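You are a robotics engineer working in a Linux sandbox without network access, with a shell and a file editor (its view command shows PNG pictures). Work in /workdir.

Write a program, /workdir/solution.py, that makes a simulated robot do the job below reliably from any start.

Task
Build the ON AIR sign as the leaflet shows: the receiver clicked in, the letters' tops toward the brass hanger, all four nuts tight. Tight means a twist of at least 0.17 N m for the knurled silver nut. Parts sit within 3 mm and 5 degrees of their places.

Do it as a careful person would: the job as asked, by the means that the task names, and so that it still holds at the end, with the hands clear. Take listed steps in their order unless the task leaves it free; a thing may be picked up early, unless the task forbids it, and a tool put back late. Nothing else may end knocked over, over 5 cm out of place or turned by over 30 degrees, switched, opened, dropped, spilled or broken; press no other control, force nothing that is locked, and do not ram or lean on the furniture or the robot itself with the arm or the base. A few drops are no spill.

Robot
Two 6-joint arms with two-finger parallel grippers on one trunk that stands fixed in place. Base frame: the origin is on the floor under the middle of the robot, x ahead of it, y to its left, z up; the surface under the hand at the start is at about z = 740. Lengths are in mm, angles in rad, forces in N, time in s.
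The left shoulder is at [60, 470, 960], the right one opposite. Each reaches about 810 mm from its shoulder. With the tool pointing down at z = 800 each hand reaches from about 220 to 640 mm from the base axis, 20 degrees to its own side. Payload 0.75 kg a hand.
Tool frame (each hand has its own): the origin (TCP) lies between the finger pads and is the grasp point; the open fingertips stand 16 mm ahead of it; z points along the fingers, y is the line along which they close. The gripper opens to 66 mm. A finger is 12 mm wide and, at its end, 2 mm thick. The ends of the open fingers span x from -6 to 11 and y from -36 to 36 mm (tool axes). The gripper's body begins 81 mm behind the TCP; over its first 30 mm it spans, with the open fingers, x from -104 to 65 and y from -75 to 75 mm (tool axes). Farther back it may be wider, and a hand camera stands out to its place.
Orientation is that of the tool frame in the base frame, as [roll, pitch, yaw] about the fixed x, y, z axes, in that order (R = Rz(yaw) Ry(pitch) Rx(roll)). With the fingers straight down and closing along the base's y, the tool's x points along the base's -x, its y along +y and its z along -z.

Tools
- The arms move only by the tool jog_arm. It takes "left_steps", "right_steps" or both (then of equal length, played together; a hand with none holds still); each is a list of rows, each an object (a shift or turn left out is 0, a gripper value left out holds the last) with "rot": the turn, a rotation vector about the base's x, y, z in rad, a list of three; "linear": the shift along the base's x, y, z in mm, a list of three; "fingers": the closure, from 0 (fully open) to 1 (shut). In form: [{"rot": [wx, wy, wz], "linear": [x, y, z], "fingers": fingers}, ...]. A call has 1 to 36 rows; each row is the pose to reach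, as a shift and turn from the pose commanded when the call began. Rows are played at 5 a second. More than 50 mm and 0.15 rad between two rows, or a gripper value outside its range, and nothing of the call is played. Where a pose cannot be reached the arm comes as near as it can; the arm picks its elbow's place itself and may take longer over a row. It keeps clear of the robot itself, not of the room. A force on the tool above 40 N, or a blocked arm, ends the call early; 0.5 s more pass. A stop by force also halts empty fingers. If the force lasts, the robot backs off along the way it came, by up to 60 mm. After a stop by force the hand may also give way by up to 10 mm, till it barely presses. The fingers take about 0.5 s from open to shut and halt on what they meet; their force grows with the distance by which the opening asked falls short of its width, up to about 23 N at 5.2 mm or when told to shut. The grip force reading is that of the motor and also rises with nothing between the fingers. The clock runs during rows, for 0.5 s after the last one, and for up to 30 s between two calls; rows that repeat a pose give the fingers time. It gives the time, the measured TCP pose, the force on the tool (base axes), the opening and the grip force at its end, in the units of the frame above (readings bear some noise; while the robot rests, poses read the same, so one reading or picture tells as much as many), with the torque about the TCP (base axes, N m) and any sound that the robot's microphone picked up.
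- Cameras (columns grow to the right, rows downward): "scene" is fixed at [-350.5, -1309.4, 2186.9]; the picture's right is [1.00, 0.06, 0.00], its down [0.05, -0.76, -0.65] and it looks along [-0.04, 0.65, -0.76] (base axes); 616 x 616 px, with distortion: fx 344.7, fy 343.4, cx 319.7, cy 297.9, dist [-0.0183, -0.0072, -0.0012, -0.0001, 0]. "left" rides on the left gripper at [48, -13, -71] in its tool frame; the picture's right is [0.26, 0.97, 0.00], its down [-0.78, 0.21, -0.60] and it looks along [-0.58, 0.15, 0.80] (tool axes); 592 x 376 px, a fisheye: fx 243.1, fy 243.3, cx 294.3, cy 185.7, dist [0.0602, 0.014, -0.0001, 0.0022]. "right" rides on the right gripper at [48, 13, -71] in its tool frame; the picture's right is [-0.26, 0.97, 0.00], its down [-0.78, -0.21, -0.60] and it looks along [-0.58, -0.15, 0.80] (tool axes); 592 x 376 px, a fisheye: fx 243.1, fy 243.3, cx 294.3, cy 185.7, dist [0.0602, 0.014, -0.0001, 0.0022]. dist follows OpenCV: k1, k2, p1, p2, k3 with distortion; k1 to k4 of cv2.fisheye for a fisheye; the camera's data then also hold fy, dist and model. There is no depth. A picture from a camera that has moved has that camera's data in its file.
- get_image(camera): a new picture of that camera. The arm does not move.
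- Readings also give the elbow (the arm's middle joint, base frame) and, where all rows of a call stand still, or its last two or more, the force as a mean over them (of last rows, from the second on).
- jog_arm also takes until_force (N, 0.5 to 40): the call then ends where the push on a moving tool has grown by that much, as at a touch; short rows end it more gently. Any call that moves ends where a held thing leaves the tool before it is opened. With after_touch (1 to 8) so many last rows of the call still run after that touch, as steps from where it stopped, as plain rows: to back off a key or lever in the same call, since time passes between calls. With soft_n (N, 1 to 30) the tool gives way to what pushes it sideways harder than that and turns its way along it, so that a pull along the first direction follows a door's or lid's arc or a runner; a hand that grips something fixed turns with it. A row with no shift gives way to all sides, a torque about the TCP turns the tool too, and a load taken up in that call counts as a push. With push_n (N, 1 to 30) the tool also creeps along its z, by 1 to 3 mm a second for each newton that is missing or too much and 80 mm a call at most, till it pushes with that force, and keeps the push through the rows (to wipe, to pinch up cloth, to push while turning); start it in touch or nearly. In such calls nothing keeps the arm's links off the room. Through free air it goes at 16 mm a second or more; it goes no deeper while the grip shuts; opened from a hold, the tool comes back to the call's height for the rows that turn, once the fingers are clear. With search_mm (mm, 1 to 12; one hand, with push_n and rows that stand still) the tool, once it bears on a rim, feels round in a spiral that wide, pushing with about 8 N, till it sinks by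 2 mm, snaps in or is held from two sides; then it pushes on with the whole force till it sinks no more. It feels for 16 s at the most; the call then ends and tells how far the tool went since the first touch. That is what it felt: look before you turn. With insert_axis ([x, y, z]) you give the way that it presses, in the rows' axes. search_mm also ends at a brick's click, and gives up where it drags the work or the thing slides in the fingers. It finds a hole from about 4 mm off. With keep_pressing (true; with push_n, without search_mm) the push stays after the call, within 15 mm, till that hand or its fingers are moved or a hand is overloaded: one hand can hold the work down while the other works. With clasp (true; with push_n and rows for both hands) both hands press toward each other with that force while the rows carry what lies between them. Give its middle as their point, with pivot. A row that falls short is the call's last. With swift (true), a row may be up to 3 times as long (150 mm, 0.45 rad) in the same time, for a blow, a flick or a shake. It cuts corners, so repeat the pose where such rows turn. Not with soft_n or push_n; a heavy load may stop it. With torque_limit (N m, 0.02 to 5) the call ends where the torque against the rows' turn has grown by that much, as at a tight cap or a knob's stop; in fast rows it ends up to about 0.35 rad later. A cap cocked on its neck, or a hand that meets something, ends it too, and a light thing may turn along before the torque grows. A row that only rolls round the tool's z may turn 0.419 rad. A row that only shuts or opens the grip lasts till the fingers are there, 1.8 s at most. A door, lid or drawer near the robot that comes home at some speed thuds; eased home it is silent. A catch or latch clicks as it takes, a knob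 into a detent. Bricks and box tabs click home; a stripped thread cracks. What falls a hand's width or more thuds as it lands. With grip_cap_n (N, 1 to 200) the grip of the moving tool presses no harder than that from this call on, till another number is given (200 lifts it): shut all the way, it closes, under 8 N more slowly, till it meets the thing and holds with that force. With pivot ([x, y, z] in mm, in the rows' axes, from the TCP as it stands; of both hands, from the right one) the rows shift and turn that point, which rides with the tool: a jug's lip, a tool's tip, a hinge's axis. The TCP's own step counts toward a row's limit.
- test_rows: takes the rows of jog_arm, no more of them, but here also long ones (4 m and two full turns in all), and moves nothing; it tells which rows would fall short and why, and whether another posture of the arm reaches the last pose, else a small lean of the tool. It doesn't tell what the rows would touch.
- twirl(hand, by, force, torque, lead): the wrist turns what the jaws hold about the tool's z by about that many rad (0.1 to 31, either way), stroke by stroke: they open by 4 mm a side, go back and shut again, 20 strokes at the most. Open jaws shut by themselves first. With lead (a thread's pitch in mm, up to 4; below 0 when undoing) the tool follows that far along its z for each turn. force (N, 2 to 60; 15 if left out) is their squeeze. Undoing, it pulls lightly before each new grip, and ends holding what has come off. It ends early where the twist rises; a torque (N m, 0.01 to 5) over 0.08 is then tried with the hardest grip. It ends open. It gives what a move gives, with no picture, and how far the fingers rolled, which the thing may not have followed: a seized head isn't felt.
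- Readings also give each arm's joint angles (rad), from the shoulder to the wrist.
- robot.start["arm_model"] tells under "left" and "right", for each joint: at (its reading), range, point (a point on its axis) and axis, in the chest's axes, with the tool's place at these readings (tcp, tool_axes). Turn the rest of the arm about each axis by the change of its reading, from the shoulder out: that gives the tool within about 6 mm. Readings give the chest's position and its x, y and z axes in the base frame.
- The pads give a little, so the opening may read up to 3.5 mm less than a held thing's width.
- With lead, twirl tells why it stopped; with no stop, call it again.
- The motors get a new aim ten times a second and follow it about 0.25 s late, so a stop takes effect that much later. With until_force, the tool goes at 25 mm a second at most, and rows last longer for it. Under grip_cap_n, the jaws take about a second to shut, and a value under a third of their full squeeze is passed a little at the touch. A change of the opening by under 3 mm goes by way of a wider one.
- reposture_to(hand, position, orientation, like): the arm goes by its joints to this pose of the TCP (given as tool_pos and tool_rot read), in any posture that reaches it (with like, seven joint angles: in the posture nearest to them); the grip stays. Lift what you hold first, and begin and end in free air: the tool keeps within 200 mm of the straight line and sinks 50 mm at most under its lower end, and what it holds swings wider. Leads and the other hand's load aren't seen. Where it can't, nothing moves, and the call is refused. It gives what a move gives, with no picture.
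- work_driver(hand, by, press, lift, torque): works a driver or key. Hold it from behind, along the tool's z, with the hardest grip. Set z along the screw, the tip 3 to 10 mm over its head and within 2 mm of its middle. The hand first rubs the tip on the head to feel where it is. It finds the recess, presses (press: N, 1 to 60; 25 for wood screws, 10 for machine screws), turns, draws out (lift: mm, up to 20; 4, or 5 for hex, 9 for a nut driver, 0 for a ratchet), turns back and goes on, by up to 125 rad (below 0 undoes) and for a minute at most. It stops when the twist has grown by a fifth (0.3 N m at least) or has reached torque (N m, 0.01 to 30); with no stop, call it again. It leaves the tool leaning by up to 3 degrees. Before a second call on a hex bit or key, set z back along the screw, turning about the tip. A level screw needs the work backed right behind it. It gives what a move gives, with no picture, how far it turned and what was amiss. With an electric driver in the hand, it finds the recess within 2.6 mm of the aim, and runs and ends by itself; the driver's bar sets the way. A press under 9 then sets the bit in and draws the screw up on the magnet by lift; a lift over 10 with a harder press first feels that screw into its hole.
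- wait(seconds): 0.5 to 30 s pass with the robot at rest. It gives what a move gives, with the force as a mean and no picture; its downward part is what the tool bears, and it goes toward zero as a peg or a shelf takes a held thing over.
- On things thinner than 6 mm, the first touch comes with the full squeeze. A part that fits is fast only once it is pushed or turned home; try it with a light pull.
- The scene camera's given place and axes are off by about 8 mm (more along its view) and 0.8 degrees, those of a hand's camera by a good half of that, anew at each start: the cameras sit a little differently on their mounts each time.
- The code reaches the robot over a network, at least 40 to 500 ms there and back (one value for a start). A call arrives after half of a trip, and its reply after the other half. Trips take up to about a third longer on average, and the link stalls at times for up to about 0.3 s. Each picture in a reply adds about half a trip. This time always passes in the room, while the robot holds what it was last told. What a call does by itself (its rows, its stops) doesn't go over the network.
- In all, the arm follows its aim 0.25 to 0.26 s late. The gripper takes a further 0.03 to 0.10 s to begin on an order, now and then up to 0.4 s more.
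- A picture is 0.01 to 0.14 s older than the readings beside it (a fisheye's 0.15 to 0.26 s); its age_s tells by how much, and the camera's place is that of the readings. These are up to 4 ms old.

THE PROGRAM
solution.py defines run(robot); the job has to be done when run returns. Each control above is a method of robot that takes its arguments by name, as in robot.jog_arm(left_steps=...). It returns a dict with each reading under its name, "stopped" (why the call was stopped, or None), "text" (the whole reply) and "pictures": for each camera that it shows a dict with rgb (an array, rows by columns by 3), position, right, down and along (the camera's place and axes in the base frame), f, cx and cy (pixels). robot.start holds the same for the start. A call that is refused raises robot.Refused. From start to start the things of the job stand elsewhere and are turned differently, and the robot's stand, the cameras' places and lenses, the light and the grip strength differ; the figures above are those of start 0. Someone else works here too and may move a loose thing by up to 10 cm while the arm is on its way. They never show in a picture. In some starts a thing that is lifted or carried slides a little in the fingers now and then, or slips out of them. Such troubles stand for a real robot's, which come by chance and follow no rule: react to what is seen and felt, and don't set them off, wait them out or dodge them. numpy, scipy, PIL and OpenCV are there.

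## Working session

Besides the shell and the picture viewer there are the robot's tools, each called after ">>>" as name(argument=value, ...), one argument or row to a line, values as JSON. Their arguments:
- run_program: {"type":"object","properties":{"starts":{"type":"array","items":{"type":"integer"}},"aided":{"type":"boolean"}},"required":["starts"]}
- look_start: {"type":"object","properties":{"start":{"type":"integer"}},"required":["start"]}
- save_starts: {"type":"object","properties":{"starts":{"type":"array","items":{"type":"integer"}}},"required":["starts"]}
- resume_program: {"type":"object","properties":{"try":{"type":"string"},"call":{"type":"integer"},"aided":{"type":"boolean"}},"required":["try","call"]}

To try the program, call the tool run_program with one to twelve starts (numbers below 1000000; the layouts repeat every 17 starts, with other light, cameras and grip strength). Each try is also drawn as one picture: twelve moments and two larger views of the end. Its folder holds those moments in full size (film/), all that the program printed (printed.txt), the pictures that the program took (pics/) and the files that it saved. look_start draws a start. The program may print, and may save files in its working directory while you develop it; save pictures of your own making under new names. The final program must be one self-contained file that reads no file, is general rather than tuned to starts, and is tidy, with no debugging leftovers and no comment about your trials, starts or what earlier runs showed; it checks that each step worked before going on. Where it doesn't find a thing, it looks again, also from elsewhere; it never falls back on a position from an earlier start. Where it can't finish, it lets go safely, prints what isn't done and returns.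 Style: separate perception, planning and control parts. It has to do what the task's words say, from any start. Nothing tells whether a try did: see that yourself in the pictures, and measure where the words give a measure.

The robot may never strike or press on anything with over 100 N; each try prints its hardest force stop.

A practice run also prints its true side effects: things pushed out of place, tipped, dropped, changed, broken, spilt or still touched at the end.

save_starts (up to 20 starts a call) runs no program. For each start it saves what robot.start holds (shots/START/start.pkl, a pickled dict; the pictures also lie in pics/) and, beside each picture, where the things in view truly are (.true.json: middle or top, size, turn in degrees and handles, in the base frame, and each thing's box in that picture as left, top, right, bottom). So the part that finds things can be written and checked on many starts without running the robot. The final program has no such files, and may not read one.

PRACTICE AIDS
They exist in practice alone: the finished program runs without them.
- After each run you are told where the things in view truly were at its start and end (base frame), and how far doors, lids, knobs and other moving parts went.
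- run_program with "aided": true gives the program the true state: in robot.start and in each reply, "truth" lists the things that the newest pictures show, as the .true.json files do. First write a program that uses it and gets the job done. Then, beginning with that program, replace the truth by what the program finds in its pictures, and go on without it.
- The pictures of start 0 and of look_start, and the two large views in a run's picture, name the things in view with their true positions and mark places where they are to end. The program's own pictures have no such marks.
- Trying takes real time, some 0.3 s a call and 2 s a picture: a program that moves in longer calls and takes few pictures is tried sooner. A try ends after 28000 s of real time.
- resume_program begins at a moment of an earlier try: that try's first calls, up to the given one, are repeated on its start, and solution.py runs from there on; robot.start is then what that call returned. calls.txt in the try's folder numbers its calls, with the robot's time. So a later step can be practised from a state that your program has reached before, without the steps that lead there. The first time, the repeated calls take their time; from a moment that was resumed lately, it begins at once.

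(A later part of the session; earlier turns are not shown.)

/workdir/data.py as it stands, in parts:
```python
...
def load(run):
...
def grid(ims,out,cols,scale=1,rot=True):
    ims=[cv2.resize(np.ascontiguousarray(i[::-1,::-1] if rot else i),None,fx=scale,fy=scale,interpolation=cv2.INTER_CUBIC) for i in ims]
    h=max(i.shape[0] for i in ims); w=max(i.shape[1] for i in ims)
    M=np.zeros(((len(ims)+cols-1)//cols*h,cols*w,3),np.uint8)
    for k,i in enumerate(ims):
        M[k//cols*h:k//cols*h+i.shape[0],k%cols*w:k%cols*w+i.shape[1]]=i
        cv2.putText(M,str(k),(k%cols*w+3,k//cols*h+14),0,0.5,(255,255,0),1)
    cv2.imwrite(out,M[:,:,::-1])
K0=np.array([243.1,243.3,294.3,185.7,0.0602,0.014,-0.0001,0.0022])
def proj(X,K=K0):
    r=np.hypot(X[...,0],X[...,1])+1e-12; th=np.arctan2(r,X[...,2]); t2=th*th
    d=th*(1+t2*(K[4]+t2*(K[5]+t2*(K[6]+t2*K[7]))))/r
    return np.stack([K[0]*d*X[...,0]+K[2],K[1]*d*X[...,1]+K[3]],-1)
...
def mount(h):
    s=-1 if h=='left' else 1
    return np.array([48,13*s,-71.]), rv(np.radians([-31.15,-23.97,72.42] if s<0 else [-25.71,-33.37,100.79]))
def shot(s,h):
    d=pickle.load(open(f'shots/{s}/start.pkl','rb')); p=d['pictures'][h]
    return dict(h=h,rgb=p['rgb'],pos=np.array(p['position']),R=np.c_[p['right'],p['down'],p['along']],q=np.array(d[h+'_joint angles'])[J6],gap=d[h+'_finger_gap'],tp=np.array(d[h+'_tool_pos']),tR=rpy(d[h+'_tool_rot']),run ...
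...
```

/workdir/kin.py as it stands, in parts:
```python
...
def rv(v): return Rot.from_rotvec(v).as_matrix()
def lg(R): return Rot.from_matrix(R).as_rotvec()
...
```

View /workdir/tmp/a.png

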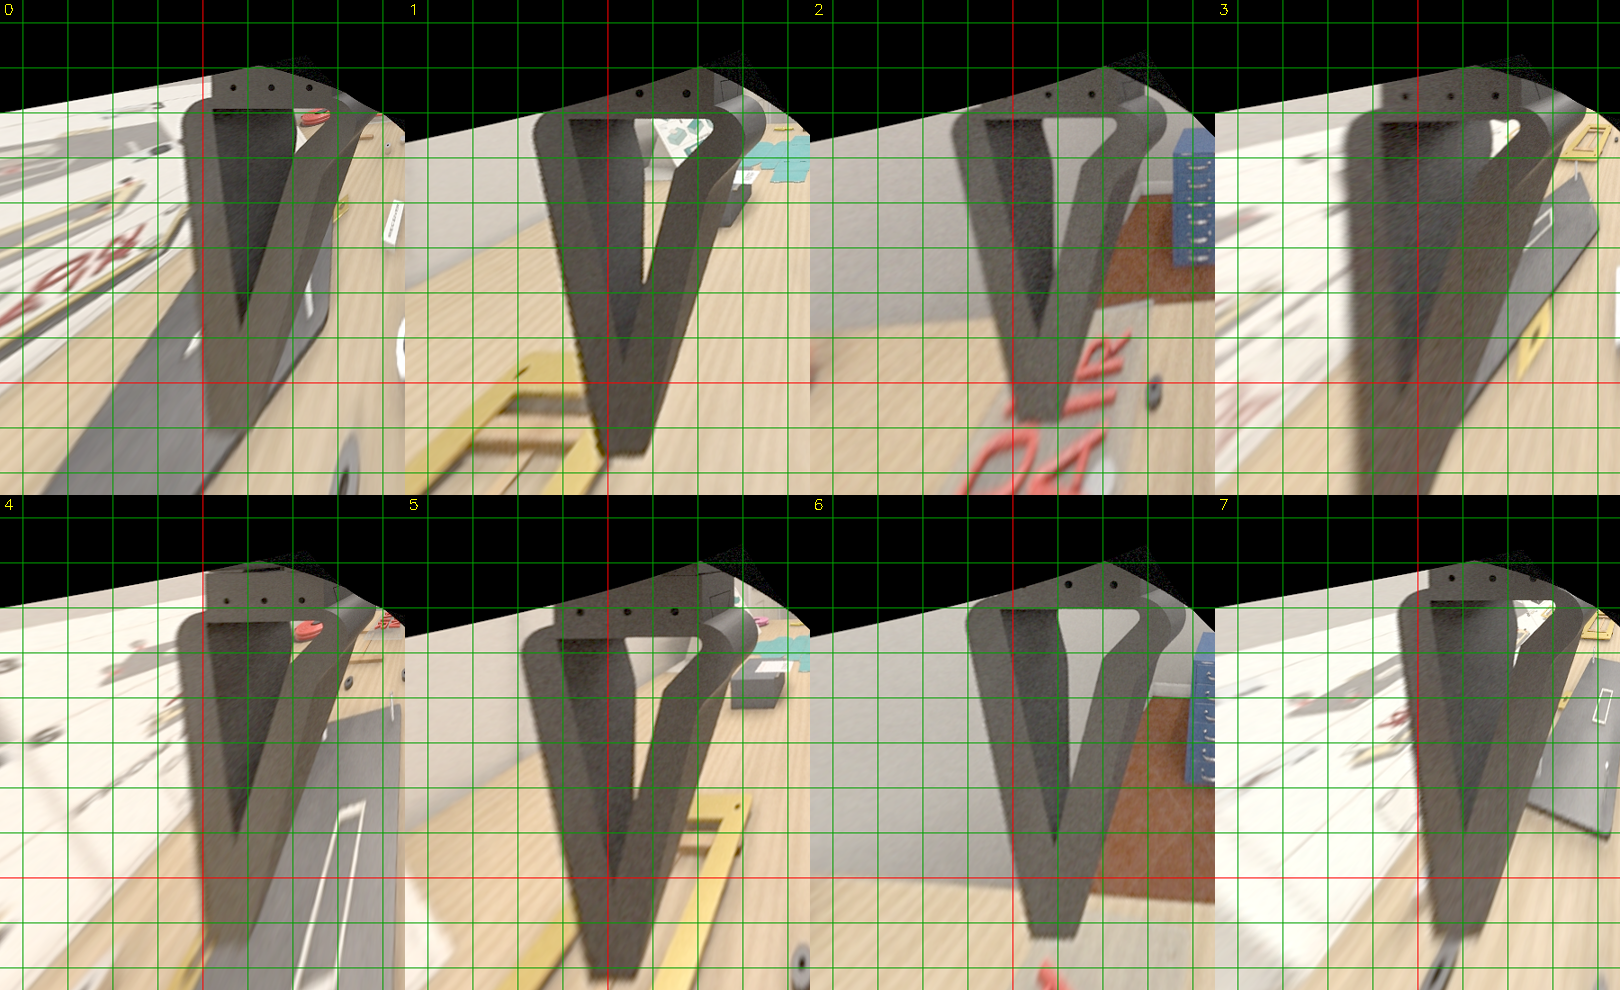

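```bash
cd /workdir; cat > edge.py <<'E'
from data import *
def sample(img,uv):
    sh=uv.shape[:-1]; m=uv.reshape(sh[0],-1,2).astype(np.float32)
    return cv2.remap(img,m[...,0],m[...,1],cv2.INTER_LINEAR,borderMode=cv2.BORDER_REPLICATE).reshape(sh+img.shape[2:])
def prep(v):
    v['img']=cv2.GaussianBlur(v['rgb'].astype(np.float32),(0,0),0.7); return v
def normals(Xc,Tc,Oc,K=K0):
    uv=proj(Xc,K); t=proj(Xc+0.1*Tc,K)-uv; t/=np.linalg.norm(t,axis=1,keepdims=True)+1e-12
    n=np.c_[t[:,1],-t[:,0]]; o=proj(Xc+0.1*Oc,K)-uv
    n*=np.where((n*o).sum(1)<0,-1,1)[:,None]
    return uv,n,t
def search(img,uv,n,t,pol,reach):
    """pol: Nx3 colour direction of the outward gradient, zero = any"""
    s=np.arange(-reach-1,reach+1.01,0.5)
    P=uv[:,None,None]+s[None,:,None,None]*n[:,None,None]+np.array([-1,0,1.])[None,None,:,None]*t[:,None,None]
    c=sample(img,P).mean(2); g=c[:,2:]-c[:,:-2]; s=s[1:-1]
    sc=np.where(abs(pol).sum(1)[:,None]>0,(g*pol[:,None]).sum(2),np.linalg.norm(g,axis=2)/1.732)
    pk=(sc[:,1:-1]>=sc[:,:-2])&(sc[:,1:-1]>sc[:,2:])
    w=np.where(pk,np.sqrt(np.maximum(sc[:,1:-1],0))*np.exp(-0.5*(s[1:-1]/reach)**2),0); k=w.argmax(1)+1; i=np.arange(len(k))
    a,b,c2=sc[i,k-1],sc[i,k],sc[i,k+1]
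    d=s[k]+0.25*(a-c2)/np.minimum(a-2*b+c2,-1e-6)
    return d,np.where(w.max(1)>0,b,0)
def inside(uv,m=4): return (uv[:,0]>m)&(uv[:,0]<591-m)&(uv[:,1]>m)&(uv[:,1]<375-m)&(np.hypot(uv[:,0]-294.3,uv[:,1]-185.7)<298-m)
def jac(Xc,n,K=K0):
    uv=proj(Xc,K); G=np.stack([((proj(Xc+0.01*e,K)-uv)*n).sum(1)*100 for e in np.eye(3)],1)
    return np.c_[-G,np.cross(G,Xc)]   # wrt camera translation / rotation, in camera axes
def seg(a,b,o,pol,k,tag=0):
    a,b=np.array(a,float),np.array(b,float); u=(np.arange(k)+.5)/k
    return np.c_[a+u[:,None]*(b-a),np.tile(np.r_[(b-a)/np.linalg.norm(b-a),o,np.ones(3)*pol if np.isscalar(pol) else pol,1,tag],(k,1))]
def fitcam(v,model,pos,R,reaches,prior=None,mask=None,K=K0,thr=3):
    p0,R0=pos.copy(),R.copy()
    for reach in reaches:
        M=model(pos); Xc=(M[:,:3]-pos)@R; uv,n,t=normals(Xc,M[:,3:6]@R,M[:,6:9]@R,K)
        ok=inside(uv)&(M[:,12]>0)
        if mask is not None: ok&=sample(mask,uv[:,None])[:,0]==0
        d,st=search(v['img'],uv,n,t,M[:,9:12],reach); vis=ok.copy(); ok&=st>thr; tgt=uv+d[:,None]*n
        for it in range(4):
            Xc=(M[:,:3]-pos)@R; r=((tgt-proj(Xc,K))*n).sum(1); J=jac(Xc,n,K)
            c=max(0.4,reach/(2+it)/1.5); w=ok/(1+(r/c)**2)**2*np.minimum(st/12,1)/0.3**2*(0.4/c)**2
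            H=J.T@(w[:,None]*J); b=J.T@(w*r)
            W=np.diag(1/np.array(prior if prior is not None else [30]*3+[.1]*3)**2); e=np.r_[(p0-pos)@R,lg(R.T@R0)]
            x=np.linalg.solve(H+W,b+W@e); pos=pos+R@x[:3]; R=R@rv(x[3:])
    return dict(pos=pos,R=R,ok=ok,vis=vis,tgt=tgt,n=n,r=r,w=w,H=H,M=M,good=(ok&(abs(r)<0.8)).sum())
def draw(v,f,scale=3,gamma=0.7,K=K0):
    im=cv2.resize((255*(v['rgb']/255.)**gamma).astype(np.uint8),None,fx=scale,fy=scale,interpolation=cv2.INTER_CUBIC)
    uv=proj((f['M'][:,:3]-f['pos'])@f['R'],K)
    for u,vi,o,r in zip(uv,f['vis'],f['ok'],f['r']):
        if vi: cv2.circle(im,tuple(int(round(a)) for a in (u+.5)*scale-.5),1,(0,200,0) if o and abs(r)<0.8 else (255,0,0),-1)
    return im
def bundle(items,model,g0,names,K=K0,prior=None,freeK=False):
    """items: (view, fit, model args, prior centre). One Gauss-Newton step on geometry g by Schur complement."""
    n=len(names)+(5 if freeK else 0); A=np.eye(n)*1e-4; b=np.zeros(n)
    for v,f,args,pc in items:
        def res(g,K):
            M=model(g,f['pos'],*args); return ((f['tgt']-proj((M[:,:3]-f['pos'])@f['R'],K))*f['n']).sum(1)
        r=res(g0,K); D=[-(res({**g0,k:g0[k]+1e-3},K)-r)/1e-3 for k in names]
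        if freeK:
            for j in range(5): K2=K.copy(); K2[j]+=1e-3; D.append(-(res(g0,K2)-r)/1e-3)
        D=np.array(D).T; J=jac((f['M'][:,:3]-f['pos'])@f['R'],f['n'],K); w=f['w']
        W=np.diag(1/np.array(prior if prior is not None else [30]*3+[.1]*3)**2); e=np.r_[(pc[0]-f['pos'])@f['R'],lg(f['R'].T@pc[1])]
        H=J.T@(w[:,None]*J)+W; C=J.T@(w[:,None]*D); Hi=np.linalg.inv(H)
        A+=D.T@(w[:,None]*D)-C.T@Hi@C; b+=D.T@(w*r)-C.T@Hi@(J.T@(w*r)+W@e)
    x=np.linalg.solve(A,b); return x,np.sqrt(np.diag(np.linalg.inv(A)))
E
cat > fing.py <<'E'
from edge import *
np.set_printoptions(precision=2,suppress=True,linewidth=200)
G=dict(zt=15,xb0=-2,xb1=-15,xf0=8,xf1=22,t0=2,t1=22,yb1=0,yb0=0)
def finger(g,pos,gap):
    out=[]
    for s in (-1,1):
        y=gap/2; V=lambda x,t,z:np.array([x,s*(y+t),z]); zt=g['zt']
        b0,b1=V(g['xb0'],g['yb0'],zt),V(g['xb1'],g['yb1'],-50); f0,f1=V(g['xf0'],g['t0'],zt),V(g['xf1'],g['t1'],-30)
        see=s*(s*y-pos[1])>0
        m=seg(b0+.04*(b1-b0),b1,[-1,-s*.3,0],1/3,30,0); m[:,12]=(s*(s*y-pos[1])>4)&(gap>12); out.append(m)
        m=seg(V(g['xb0']+1.5,g['yb0'],zt),V(g['xf0']-1.5,g['yb0'],zt),[0,0,1],1/3,6,1); m[:,12]=(s*(s*y-pos[1])>12)&(gap>12); out.append(m)
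        out.append(seg(f0+.05*(f1-f0),f0+(.75)*(f1-f0),[.3,s,.3],1/3,24,2))
    return np.vstack(out)
if __name__=='__main__':
    V=[shot(s,h) for s in range(17) for h in ('left','right')]
    for run in ('003_start3','003_start6','003_start10','003_start16'):
        _,W=load(run); V+=[w for w in W if 10<w['gap']<60]
    PR=[2.3]*3+[0.005]*3
    fits={}
    for it in range(7):
        items=[]
        for i,v in enumerate(V):
            prep(v); v['img']=np.sqrt(np.minimum(v['img'],110)+4)*14; p,R=mount(v['h']); mod=lambda pos:finger(G,pos,v['gap'])
            if it<3:
                c=[fitcam(v,mod,p+d,R,[20,12,8,4,2],PR) for d in ([0,0,0],[0,3,0],[0,-3,0],[3,0,0],[-3,0,0])]
                f=max(c,key=lambda f:f['good'])
            else: f=fitcam(v,mod,fits[i]['pos'],R,[4,2,2],PR)
            fits[i]=f; items.append((v,f,(v['gap'],),(p,R)))
        names=[k for k in G if k not in('yb0','yb1') or it>3]
        x,sd=bundle(items,finger,G,names,prior=PR)
        for k,d in zip(names,x): G[k]+=d
        print({k:round(float(a),2) for k,a in G.items()},sd,np.mean([f['good']/f['vis'].sum() for f in fits.values()]))
    for i,v in enumerate(V):
        f=fits[i]; p,R=mount(v['h']); 
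        if i>=34 or i<14: print(v['run'],v['h'],v['gap'],f['pos']-p,np.degrees(lg(R.T@f['R'])),f['good'],f['vis'].sum(),np.median(abs(f['r'][f['ok']])).round(2))
    grid([draw(V[i],fits[i],2) for i in (2,3,34,36)],'tmp/a.png',2,0.75,False)
E
python3 fing.py
```

```text
{'zt': 11.76, 'xb0': -0.28, 'xb1': -12.55, 'xf0': 9.83, 'xf1': 23.06, 't0': 1.97, 't1': 18.22, 'yb1': 0.0, 'yb0': 0.0} [0.38 0.32 0.33 0.35 0.37 0.67 0.85] 0.3711228502290208
{'zt': 10.53, 'xb0': 0.03, 'xb1': -11.88, 'xf0': 10.2, 'xf1': 23.24, 't0': 2.94, 't1': 16.19, 'yb1': 0.0, 'yb0': 0.0} [0.4  0.32 0.33 0.34 0.35 0.52 0.64] 0.39802415521562523
{'zt': 9.68, 'xb0': 0.2, 'xb1': -11.56, 'xf0': 10.28, 'xf1': 23.05, 't0': 3.84, 't1': 14.72, 'yb1': 0.0, 'yb0': 0.0} [0.44 0.32 0.33 0.34 0.34 0.34 0.45] 0.42810906576786795
{'zt': 8.93, 'xb0': 0.41, 'xb1': -11.34, 'xf0': 10.47, 'xf1': 22.3, 't0': 4.37, 't1': 15.44, 'yb1': 0.0, 'yb0': 0.0} [0.39 0.32 0.32 0.33 0.34 0.27 0.37] 0.43574237317431513
{'zt': 8.45, 'xb0': 0.06, 'xb1': -15.23, 'xf0': 10.65, 'xf1': 21.07, 't0': 5.24, 't1': 17.61, 'yb1': 1.98, 'yb0': -0.02} [0.77 0.46 0.55 0.4  0.34 0.3  0.38 0.2  0.2 ] 0.4839598997493734
{'zt': 9.33, 'xb0': -1.05, 'xb1': -18.56, 'xf0': 10.45, 'xf1': 19.75, 't0': 5.5, 't1': 20.26, 'yb1': 3.79, 'yb0': 0.47} [0.71 0.44 0.54 0.38 0.34 0.3  0.41 0.19 0.18] 0.5793983564387643
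{'zt': 9.65, 'xb0': -1.55, 'xb1': -21.4, 'xf0': 10.36, 'xf1': 18.86, 't0': 5.96, 't1': 22.32, 'yb1': 5.38, 'yb0': 0.63} [0.67 0.42 0.51 0.37 0.34 0.28 0.38 0.17 0.15] 0.6862652320456314
s0 left 66.0 [-0.59 -0.22  5.35] [-0.64 -0.01  0.06] 86 120 0.2
s0 right 66.0 [ 3.99 -0.87 -0.04] [-0.39 -0.07 -0.06] 86 120 0.19
s1 left 66.0 [1.35 0.18 0.5 ] [-0.43  0.48 -0.09] 86 120 0.16
s1 right 66.0 [3.48 1.56 1.56] [-0.53  0.71 -0.02] 85 120 0.25
s2 left 66.1 [-0.09  1.06 -0.91] [ 0.22 -0.53  0.01] 93 120 0.24
s2 right 66.1 [ 3.57 -2.62  1.31] [0.54 0.1  0.08] 77 120 0.15
s3 left 66.0 [-3.28 -0.09 -1.15] [-0.45  0.27 -0.03] 83 120 0.23
s3 right 66.0 [2.49 1.81 7.89] [-0.64  0.38  0.36] 62 120 0.17
s4 left 65.9 [ 2.88 -1.12  3.37] [-0.36 -0.33  0.09] 88 120 0.18
s4 right 65.9 [-1.55 -4.68  4.03] [-0.67  0.22  0.02] 89 120 0.22
s5 left 65.9 [4.61 1.73 0.9 ] [-0.3   0.19 -0.12] 78 120 0.28
s5 right 65.9 [-1.92 -3.11  0.52] [ 0.44  0.48 -0.01] 82 120 0.3
s6 left 65.9 [ 2.88  2.66 -4.14] [ 0.25 -0.53 -0.05] 83 120 0.29
s6 right 65.9 [-4.3  -0.56  0.37] [ 0.67  0.08 -0.31] 85 120 0.23
003_start3 right 46.0 [2.66 3.54 3.05] [0.04 0.23 0.18] 60 114 0.19
003_start3 right 25.9 [ 3.34  5.11 -1.54] [ 0.31  0.04 -0.1 ] 70 84 0.1
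003_start3 right 16.1 [-2.8   2.52  4.96] [ 0.03 -0.22 -0.28] 29 84 0.09
003_start3 left 46.0 [-3.25 -1.2  -2.78] [-0.25  0.54 -0.02] 77 114 0.2
003_start3 left 25.9 [-6.14  0.54  4.71] [0.07 0.51 0.57] 68 84 0.2
003_start3 left 16.1 [-5.83  0.24  2.92] [ 0.33  0.17 -0.05] 54 84 0.22
003_start6 right 46.0 [-2.36  3.46 -2.67] [-0.34 -1.07  0.15] 86 114 0.12
003_start6 right 26.0 [-4.73  0.18  5.5 ] [-0.34 -0.16 -0.16] 60 84 0.12
003_start6 right 16.0 [-4.24 -0.06  3.78] [-0.14  0.11 -0.07] 57 84 0.11
003_start6 left 46.0 [ 2.76  0.77 -2.98] [-0.4   0.53  0.06] 82 114 0.16
003_start6 left 26.0 [-0.37  2.47  4.89] [-0.24  0.37  0.66] 74 84 0.09
003_start6 left 16.9 [-1.7   1.89  6.12] [0.1  0.72 0.63] 66 84 0.22
003_start10 right 46.0 [-6.29  0.89  2.99] [-0.63  0.01 -0.31] 80 114 0.24
003_start10 right 26.0 [-7.51  2.14  5.04] [-0.36 -0.73 -0.19] 64 84 0.12
003_start10 right 16.1 [-6.52  3.04  0.15] [-0.02 -0.57 -0.63] 68 84 0.12
003_start10 left 46.0 [-0.31  2.77 -3.79] [-0.25  0.3   0.49] 53 120 0.17
003_start10 left 26.0 [-3.5   4.78  7.94] [-0.45 -0.07 -0.34] 64 114 0.28
003_start10 left 17.0 [-1.52  3.71  3.48] [-0.47 -0.   -0.11] 36 84 0.38
003_start16 right 46.0 [-1.24 -2.09 -1.62] [-0.55 -0.61  0.11] 72 120 0.16
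003_start16 right 26.0 [-4.29 -4.04  7.01] [-0.47 -0.48 -0.44] 78 114 0.13
003_start16 right 17.0 [-5.05 -3.39  7.  ] [-0.1  -0.85 -0.49] 63 84 0.12
003_start16 left 46.0 [ 5.08  0.86 -4.44] [-0.06  0.41 -0.38] 86 114 0.19
003_start16 left 26.0 [ 0.72 -1.11  0.2 ] [0.44 0.33 0.38] 52 84 0.12
003_start16 left 17.0 [-0.16  2.54  6.68] [0.32 0.49 0.42] 63 84 0.2
```

View /workdir/tmp/a.png

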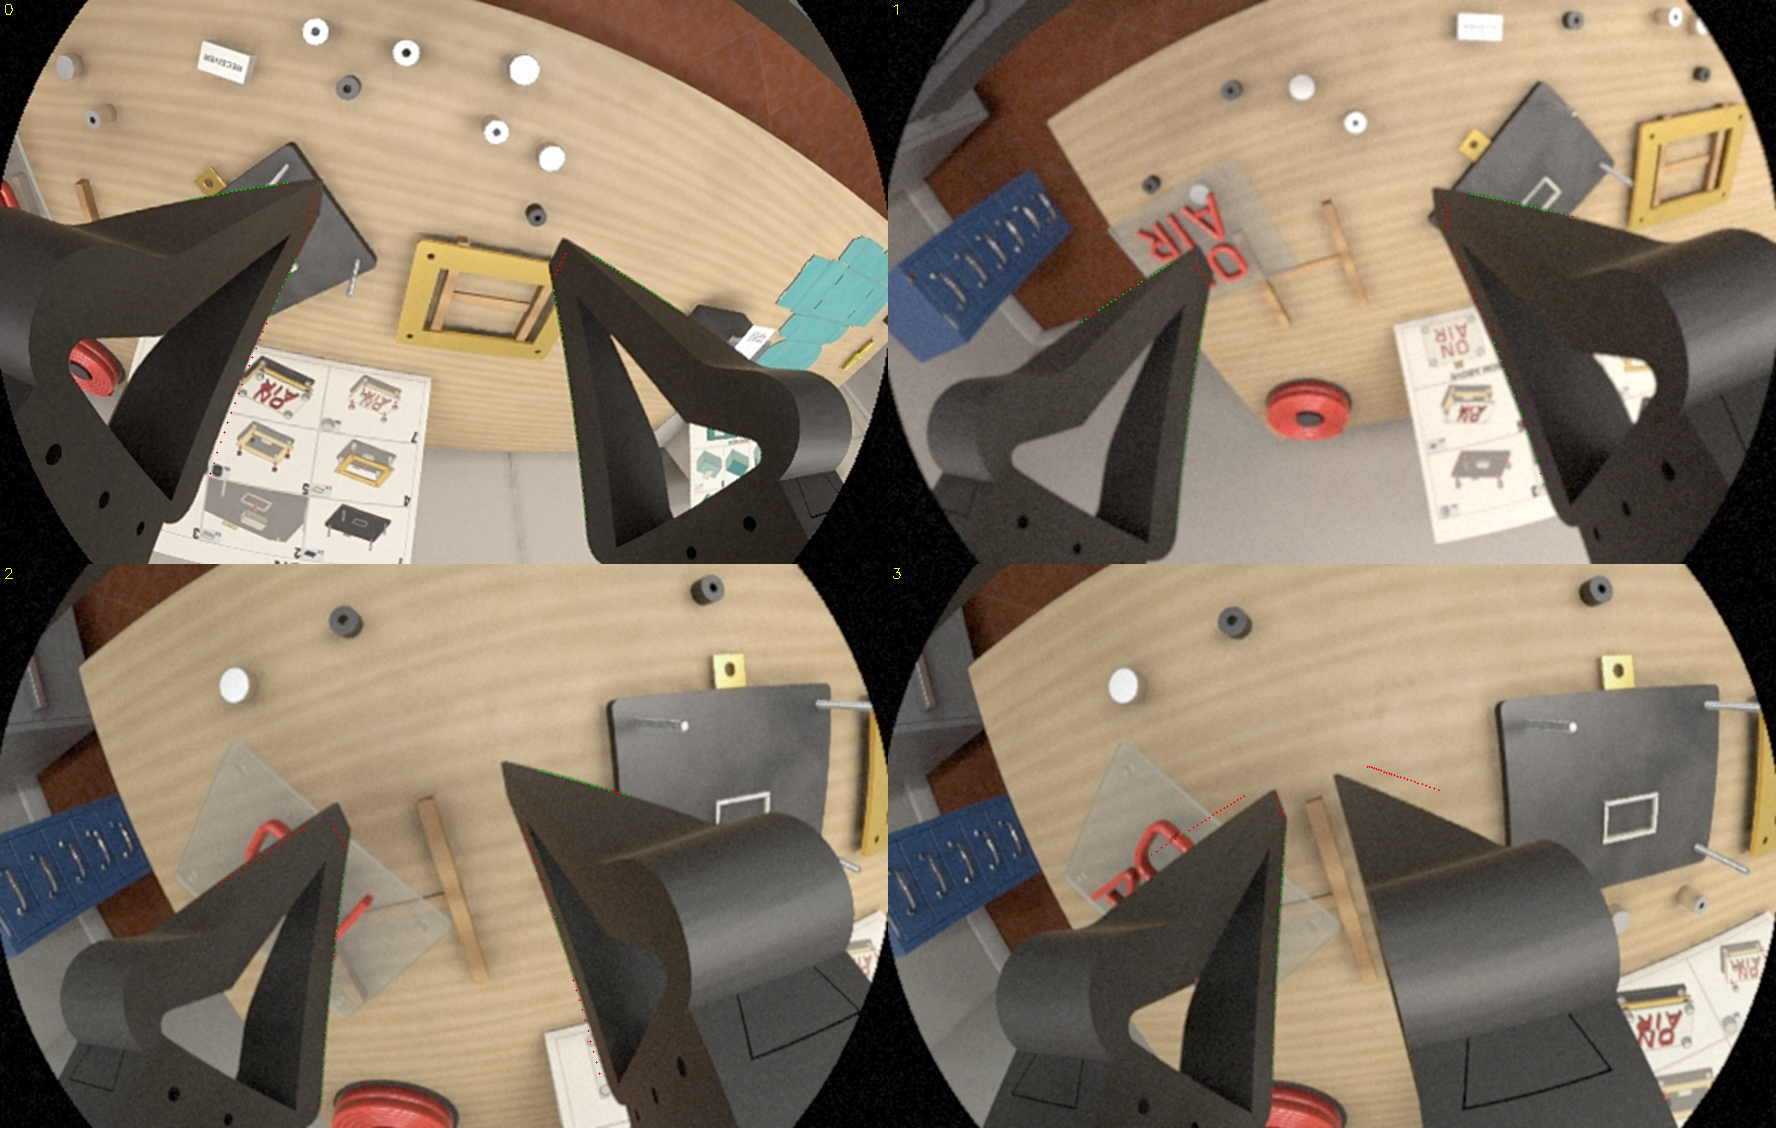

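```bash
cd /workdir; python3 - <<'E'
from data import *
st,V=load('003_start6')
ims=[]
for i in (0,1,2):
    im=(255*np.clip(V[i]['rgb']/160.,0,1)**0.6).astype(np.uint8)
    x0,y0=150,90
    c=cv2.resize(im[y0:376,x0:560],None,fx=2.2,fy=2.2,interpolation=cv2.INTER_CUBIC)
    for u in range(160,560,20):
        for v in range(100,376,20):
            p=(int((u-x0+.5)*2.2),int((v-y0+.5)*2.2)); cv2.circle(c,p,1,(0,255,255),-1)
            if v==100: cv2.putText(c,str(u),(p[0]-12,12),0,0.4,(255,0,0),1)
            if u==160: cv2.putText(c,str(v),(0,p[1]-3),0,0.4,(255,0,0),1)
    ims.append(c)
grid(ims[:2],'tmp/a.png',1,1.3,False)
E
```

```text
(no output)
```

View /workdir/tmp/a.png

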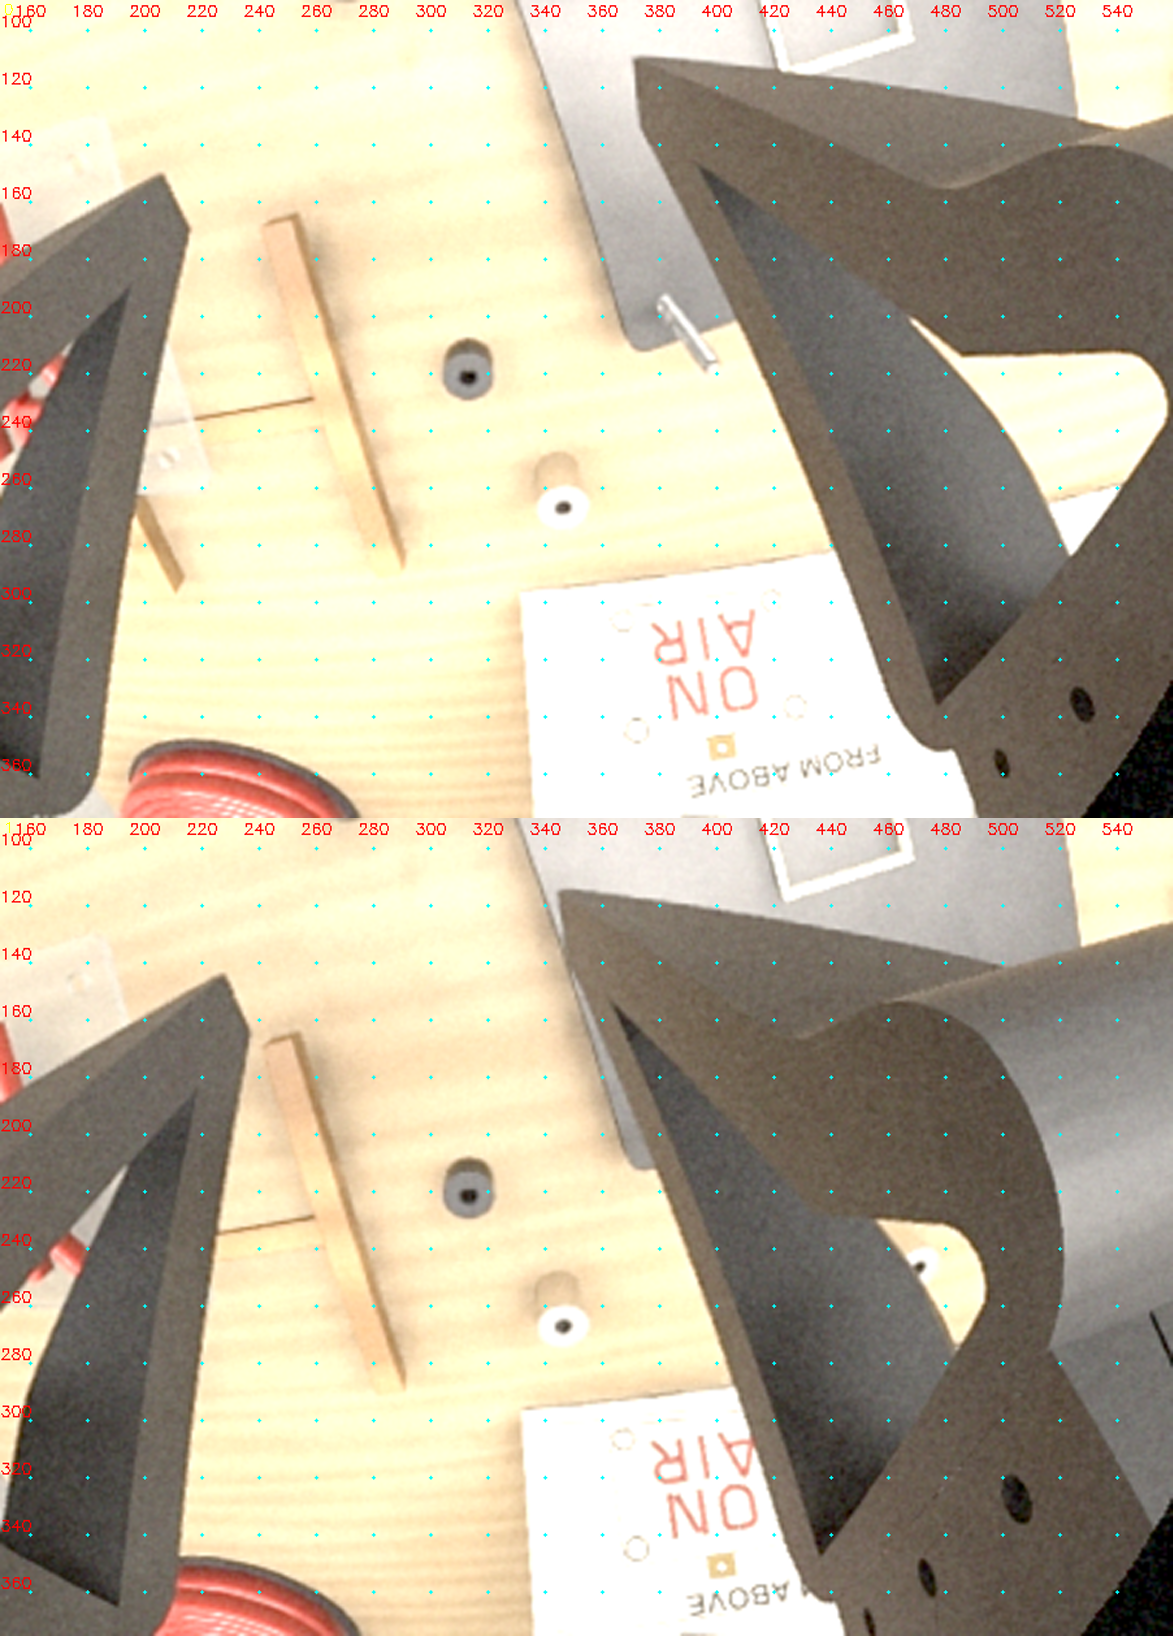

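```bash
cd /workdir; python3 - <<'E'
from data import *
from scipy.optimize import least_squares
np.set_printoptions(precision=2,suppress=True,linewidth=200)
obs={'tf':[(0,-1,164,174),(0,1,634,57),(1,-1,226,974),(1,1,558,889)],'tb':[(0,-1,190,230),(0,1,640,126),(1,-1,250,1031)],
'ap':[(0,-1,130,287),(0,1,697,162),(1,-1,194,1096),(1,1,615,1002)],'co':[(0,-1,39,779),(0,1,937,704),(1,-1,118,1606),(1,1,821,1555)],
'kn':[(0,1,963,355),(1,1,815,1210)],'h1':[(0,1,1001,763),(1,1,927,1578)],'h2':[(0,1,1082,705),(1,1,1016,1500)]}
p0,R0=mount('right'); gaps=[65.9,46]
def f(x):
    r=list(x[:3]/2.3)+list(x[3:6]/0.005); p=p0+x[:3]; R=R0@rv(x[3:6])
    for j,(k,o) in enumerate(obs.items()):
        a=x[6+3*j:9+3*j]
        for i,s,X,Y in o:
            uv=np.array([150+X/2.86-.5,90+(Y-818*i)/2.86-.5]); r+=list((proj((np.array([a[0],s*(gaps[i]/2+a[1]),a[2]])-p)@R)-uv)/0.5)
    return np.array(r)
o=least_squares(f,np.r_[np.zeros(6),np.tile([0,0,-20.],7)])
print(o.x[:3],np.degrees(o.x[3:6])); print(dict(zip(obs,o.x[6:].reshape(-1,3)))); print(o.fun/2)
E
```

```text
[0.   1.54 0.  ] [-0.19 -0.73 -0.2 ]
{'tf': array([13.14,  0.6 , 14.95]), 'tb': array([ 3.89,  0.14, 13.39]), 'ap': array([ 6.59,  2.73, -3.84]), 'co': array([-12.29,   7.7 , -58.11]), 'kn': array([ 16.32,   6.31, -46.18]), 'h1': array([-57.19,  32.8 , -57.09]), 'h2': array([-74.22,  58.75, -49.15])}
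[ 0.    0.33  0.   -0.33 -1.28 -0.35  0.07 -0.4  -0.45  0.09 -0.47 -0.19  0.37  0.54  0.07 -0.21 -0.09 -0.19 -0.07  0.43 -0.2   1.06  0.58  0.83  0.44 -1.22 -0.31 -0.76  0.05 -0.46  0.03  0.25  0.02
 -0.13  0.09  0.21 -0.07 -0.24  0.06  0.23 -1.52 -4.33  1.35  4.33 -2.9  -7.36  2.68  7.33]
```

```bash
cd /workdir; cat > fing.py <<'E'
from edge import *
np.set_printoptions(precision=2,suppress=True,linewidth=200)
G=dict(zt=15,xb0=-1.5,xb1=-21,yb0=0,yb1=6.5,xf0=8,xf1=19,t0=1,t1=20,zt2=15,xw0=-15.5,yw=7,zw=-57,xa=1.5,za=-4,ya=2.3)
def finger(g,pos,gap):
    out=[]
    for s in (-1,1):
        y=gap/2; V=lambda x,t,z:np.array([x,s*(y+t),z]); zt=g['zt']
        b0,b1=V(g['xb0'],g['yb0'],15),V(g['xb1'],g['yb1'],-50); f0,f1=V(g['xf0'],g['t0'],15),V(g['xf1'],g['t1'],-30)
        m=seg(b0+.06*(b1-b0),b1,[-1,-s*.3,0],1/3,30,0); m[:,12]=(s*(s*y-pos[1])>8)&(gap>12); out.append(m)
        m=seg(V(g['xb0']+1.5,g['yb0'],zt),V(g['xf0']-2.5,g['yb0'],g['zt2']),[0,0,1],1/3,8,1); m[:,12]=(s*(s*y-pos[1])>12)&(gap>12); out.append(m)
        out.append(seg(f0+.08*(f1-f0),f0+(.8)*(f1-f0),[.3,s,.3],1/3,24,2))
    return np.vstack(out)
def joint(views,p,R,reaches,pc,PR):
    # stack the views of one camera
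    for reach in reaches:
        fs=[fitcam(v,lambda pos:finger(G,pos,v['gap']),p,R,[reach],[1e-4]*3+[1e-7]*3) for v in views]
        for it in range(4):
            H=np.diag(1/np.array(PR)**2); b=H@np.r_[(pc[0]-p)@R,lg(R.T@pc[1])]
            for f in fs:
                Xc=(f['M'][:,:3]-p)@R; r=((f['tgt']-proj(Xc))*f['n']).sum(1); J=jac(Xc,f['n']); c=max(.4,reach/(2+it)/1.5)
                w=f['ok']/(1+(r/c)**2)**2/.09*(.4/c)**2; H=H+J.T@(w[:,None]*J); b=b+J.T@(w*r); f['r']=r; f['w']=w
            x=np.linalg.solve(H,b); p=p+R@x[:3]; R=R@rv(x[3:])
    o={k:np.concatenate([f[k] for f in fs]) for k in ('M','ok','vis','tgt','n','r','w')}; o.update(pos=p,R=R,good=(o['ok']&(abs(o['r'])<.8)).sum(),fs=fs,H=H)
    for f in fs: f.update(pos=p,R=R)
    return o
if __name__=='__main__':
    C={(s,h):[shot(s,h)] for s in range(17) for h in ('left','right')}
    for s in (3,6,10,16):
        _,W=load(f'003_start{s}')
        for w in W[:6]+[w for w in W if w['h']=='left'][:6]: C[s,w['h']].append(w)
    for vs in C.values():
        for v in vs: prep(v); v['img']=np.minimum(v['img'],110)
    PR=[2.3]*3+[0.005]*3; fits={}
    multi=lambda g,pos,gaps:np.vstack([finger(g,pos,a) for a in gaps])
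    for it in range(9):
        items=[]
        for k,vs in C.items():
            p,R=mount(k[1])
            if it in (0,1,4):
                f=max([joint(vs,p+d,R,[24,14,8,4,2],(p,R),PR) for d in ([0,0,0],[0,3,0],[0,-3,0],[3,0,0],[-3,0,0])],key=lambda f:f['good'])
            else: f=joint(vs,fits[k]['pos'],fits[k]['R'],[5,2,2],(p,R),PR)
            fits[k]=f; items.append((None,f,([v['gap'] for v in vs],),(p,R)))
        names=list(G)[:10]
        x,sd=bundle(items,multi,G,names,prior=PR)
        for k,d in zip(names,x): G[k]+=d
        print({k:round(float(G[k]),2) for k in names},np.mean([f['good']/f['vis'].sum() for f in fits.values()]).round(2))
    print(sd)
    D=np.array([np.r_[f['pos']-mount(k[1])[0],np.degrees(lg(mount(k[1])[1].T@f['R'])),f['good']/f['vis'].sum(),np.median(abs(f['r'][f['ok']]))] for k,f in fits.items()]); print(D[:14],D.mean(0),D.std(0))
    f=fits[1,'left']; print(np.sqrt(np.diag(np.linalg.inv(f['H'])))*[1,1,1,57,57,57]); f=fits[6,'left']; print(np.sqrt(np.diag(np.linalg.inv(f['H'])))*[1,1,1,57,57,57])
    pickle.dump({k:(f['pos'],f['R']) for k,f in fits.items()},open('tmp/mounts.pkl','wb'))
    grid([draw(C[k][i],fits[k]['fs'][i],2) for k,i in (((1,'left'),0),((3,'right'),2),((3,'right'),4),((6,'left'),6))],'tmp/a.png',2,0.65,False)
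E
python3 fing.py
```

```text
{'zt': 16.92, 'xb0': -1.41, 'xb1': -24.09, 'yb0': 0.08, 'yb1': 6.85, 'xf0': 8.81, 'xf1': 18.18, 't0': 1.82, 't1': 21.32, 'zt2': 16.86} 0.7
{'zt': 17.37, 'xb0': -1.34, 'xb1': -25.11, 'yb0': 0.09, 'yb1': 6.95, 'xf0': 9.0, 'xf1': 17.98, 't0': 2.22, 't1': 21.7, 'zt2': 17.19} 0.84
{'zt': 17.08, 'xb0': -1.21, 'xb1': -25.16, 'yb0': 0.08, 'yb1': 6.91, 'xf0': 9.0, 'xf1': 17.99, 't0': 2.3, 't1': 21.74, 'zt2': 16.9} 0.88
{'zt': 16.83, 'xb0': -1.17, 'xb1': -25.13, 'yb0': 0.07, 'yb1': 6.87, 'xf0': 8.98, 'xf1': 17.99, 't0': 2.32, 't1': 21.84, 'zt2': 16.71} 0.9
{'zt': 16.64, 'xb0': -1.13, 'xb1': -25.14, 'yb0': 0.06, 'yb1': 6.86, 'xf0': 8.99, 'xf1': 17.97, 't0': 2.33, 't1': 22.02, 'zt2': 16.58} 0.92
{'zt': 16.54, 'xb0': -1.12, 'xb1': -25.17, 'yb0': 0.06, 'yb1': 6.86, 'xf0': 9.0, 'xf1': 17.95, 't0': 2.34, 't1': 22.2, 'zt2': 16.52} 0.92
{'zt': 16.47, 'xb0': -1.11, 'xb1': -25.19, 'yb0': 0.05, 'yb1': 6.86, 'xf0': 9.0, 'xf1': 17.93, 't0': 2.34, 't1': 22.33, 'zt2': 16.47} 0.93
{'zt': 16.39, 'xb0': -1.1, 'xb1': -25.19, 'yb0': 0.05, 'yb1': 6.86, 'xf0': 8.99, 'xf1': 17.91, 't0': 2.34, 't1': 22.39, 'zt2': 16.4} 0.93
{'zt': 16.35, 'xb0': -1.09, 'xb1': -25.19, 'yb0': 0.04, 'yb1': 6.86, 'xf0': 8.98, 'xf1': 17.9, 't0': 2.35, 't1': 22.42, 'zt2': 16.36} 0.93
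[0.23 0.41 0.41 0.02 0.04 0.4  0.4  0.1  0.11 0.23]
[[-2.14 -1.59  4.84 -0.07  0.33 -0.18  0.96  0.11]
 [ 2.47 -0.49 -0.18  0.13 -0.07  0.06  0.92  0.13]
 [-0.64  0.3   1.03  0.34  0.38 -0.13  0.97  0.12]
 [ 2.19  3.39  1.26 -0.36  0.14  0.24  0.91  0.19]
 [-0.88 -0.86  1.17 -0.59  0.34  0.13  0.98  0.09]
 [ 3.19 -3.    1.   -0.17  0.38 -0.77  0.93  0.13]
 [-5.17 -1.1  -2.64  0.57  0.5  -0.11  0.86  0.25]
 [ 2.96  4.25  0.51 -0.35  0.6   0.08  0.88  0.17]
 [ 1.52 -2.78  3.25 -0.12  0.16 -0.18  0.96  0.09]
 [-2.9  -3.88  4.12 -0.31  0.03  0.18  0.98  0.16]
 [ 3.36  0.18  0.49 -0.03  0.71 -0.36  0.87  0.13]
 [-2.65 -1.93  2.19 -0.33  0.06 -0.12  0.98  0.13]
 [ 2.15  0.73 -3.21 -0.44  0.23 -0.2   0.91  0.22]
 [-5.42  1.13  2.69  0.27 -0.63 -0.31  0.9   0.16]] [-0.   -0.63  0.31 -0.04  0.18 -0.02  0.93  0.15] [3.78 2.28 2.94 0.27 0.36 0.3  0.04 0.05]
[0.12 0.11 0.07 0.07 0.07 0.03]
[0.06 0.06 0.04 0.04 0.04 0.02]
```

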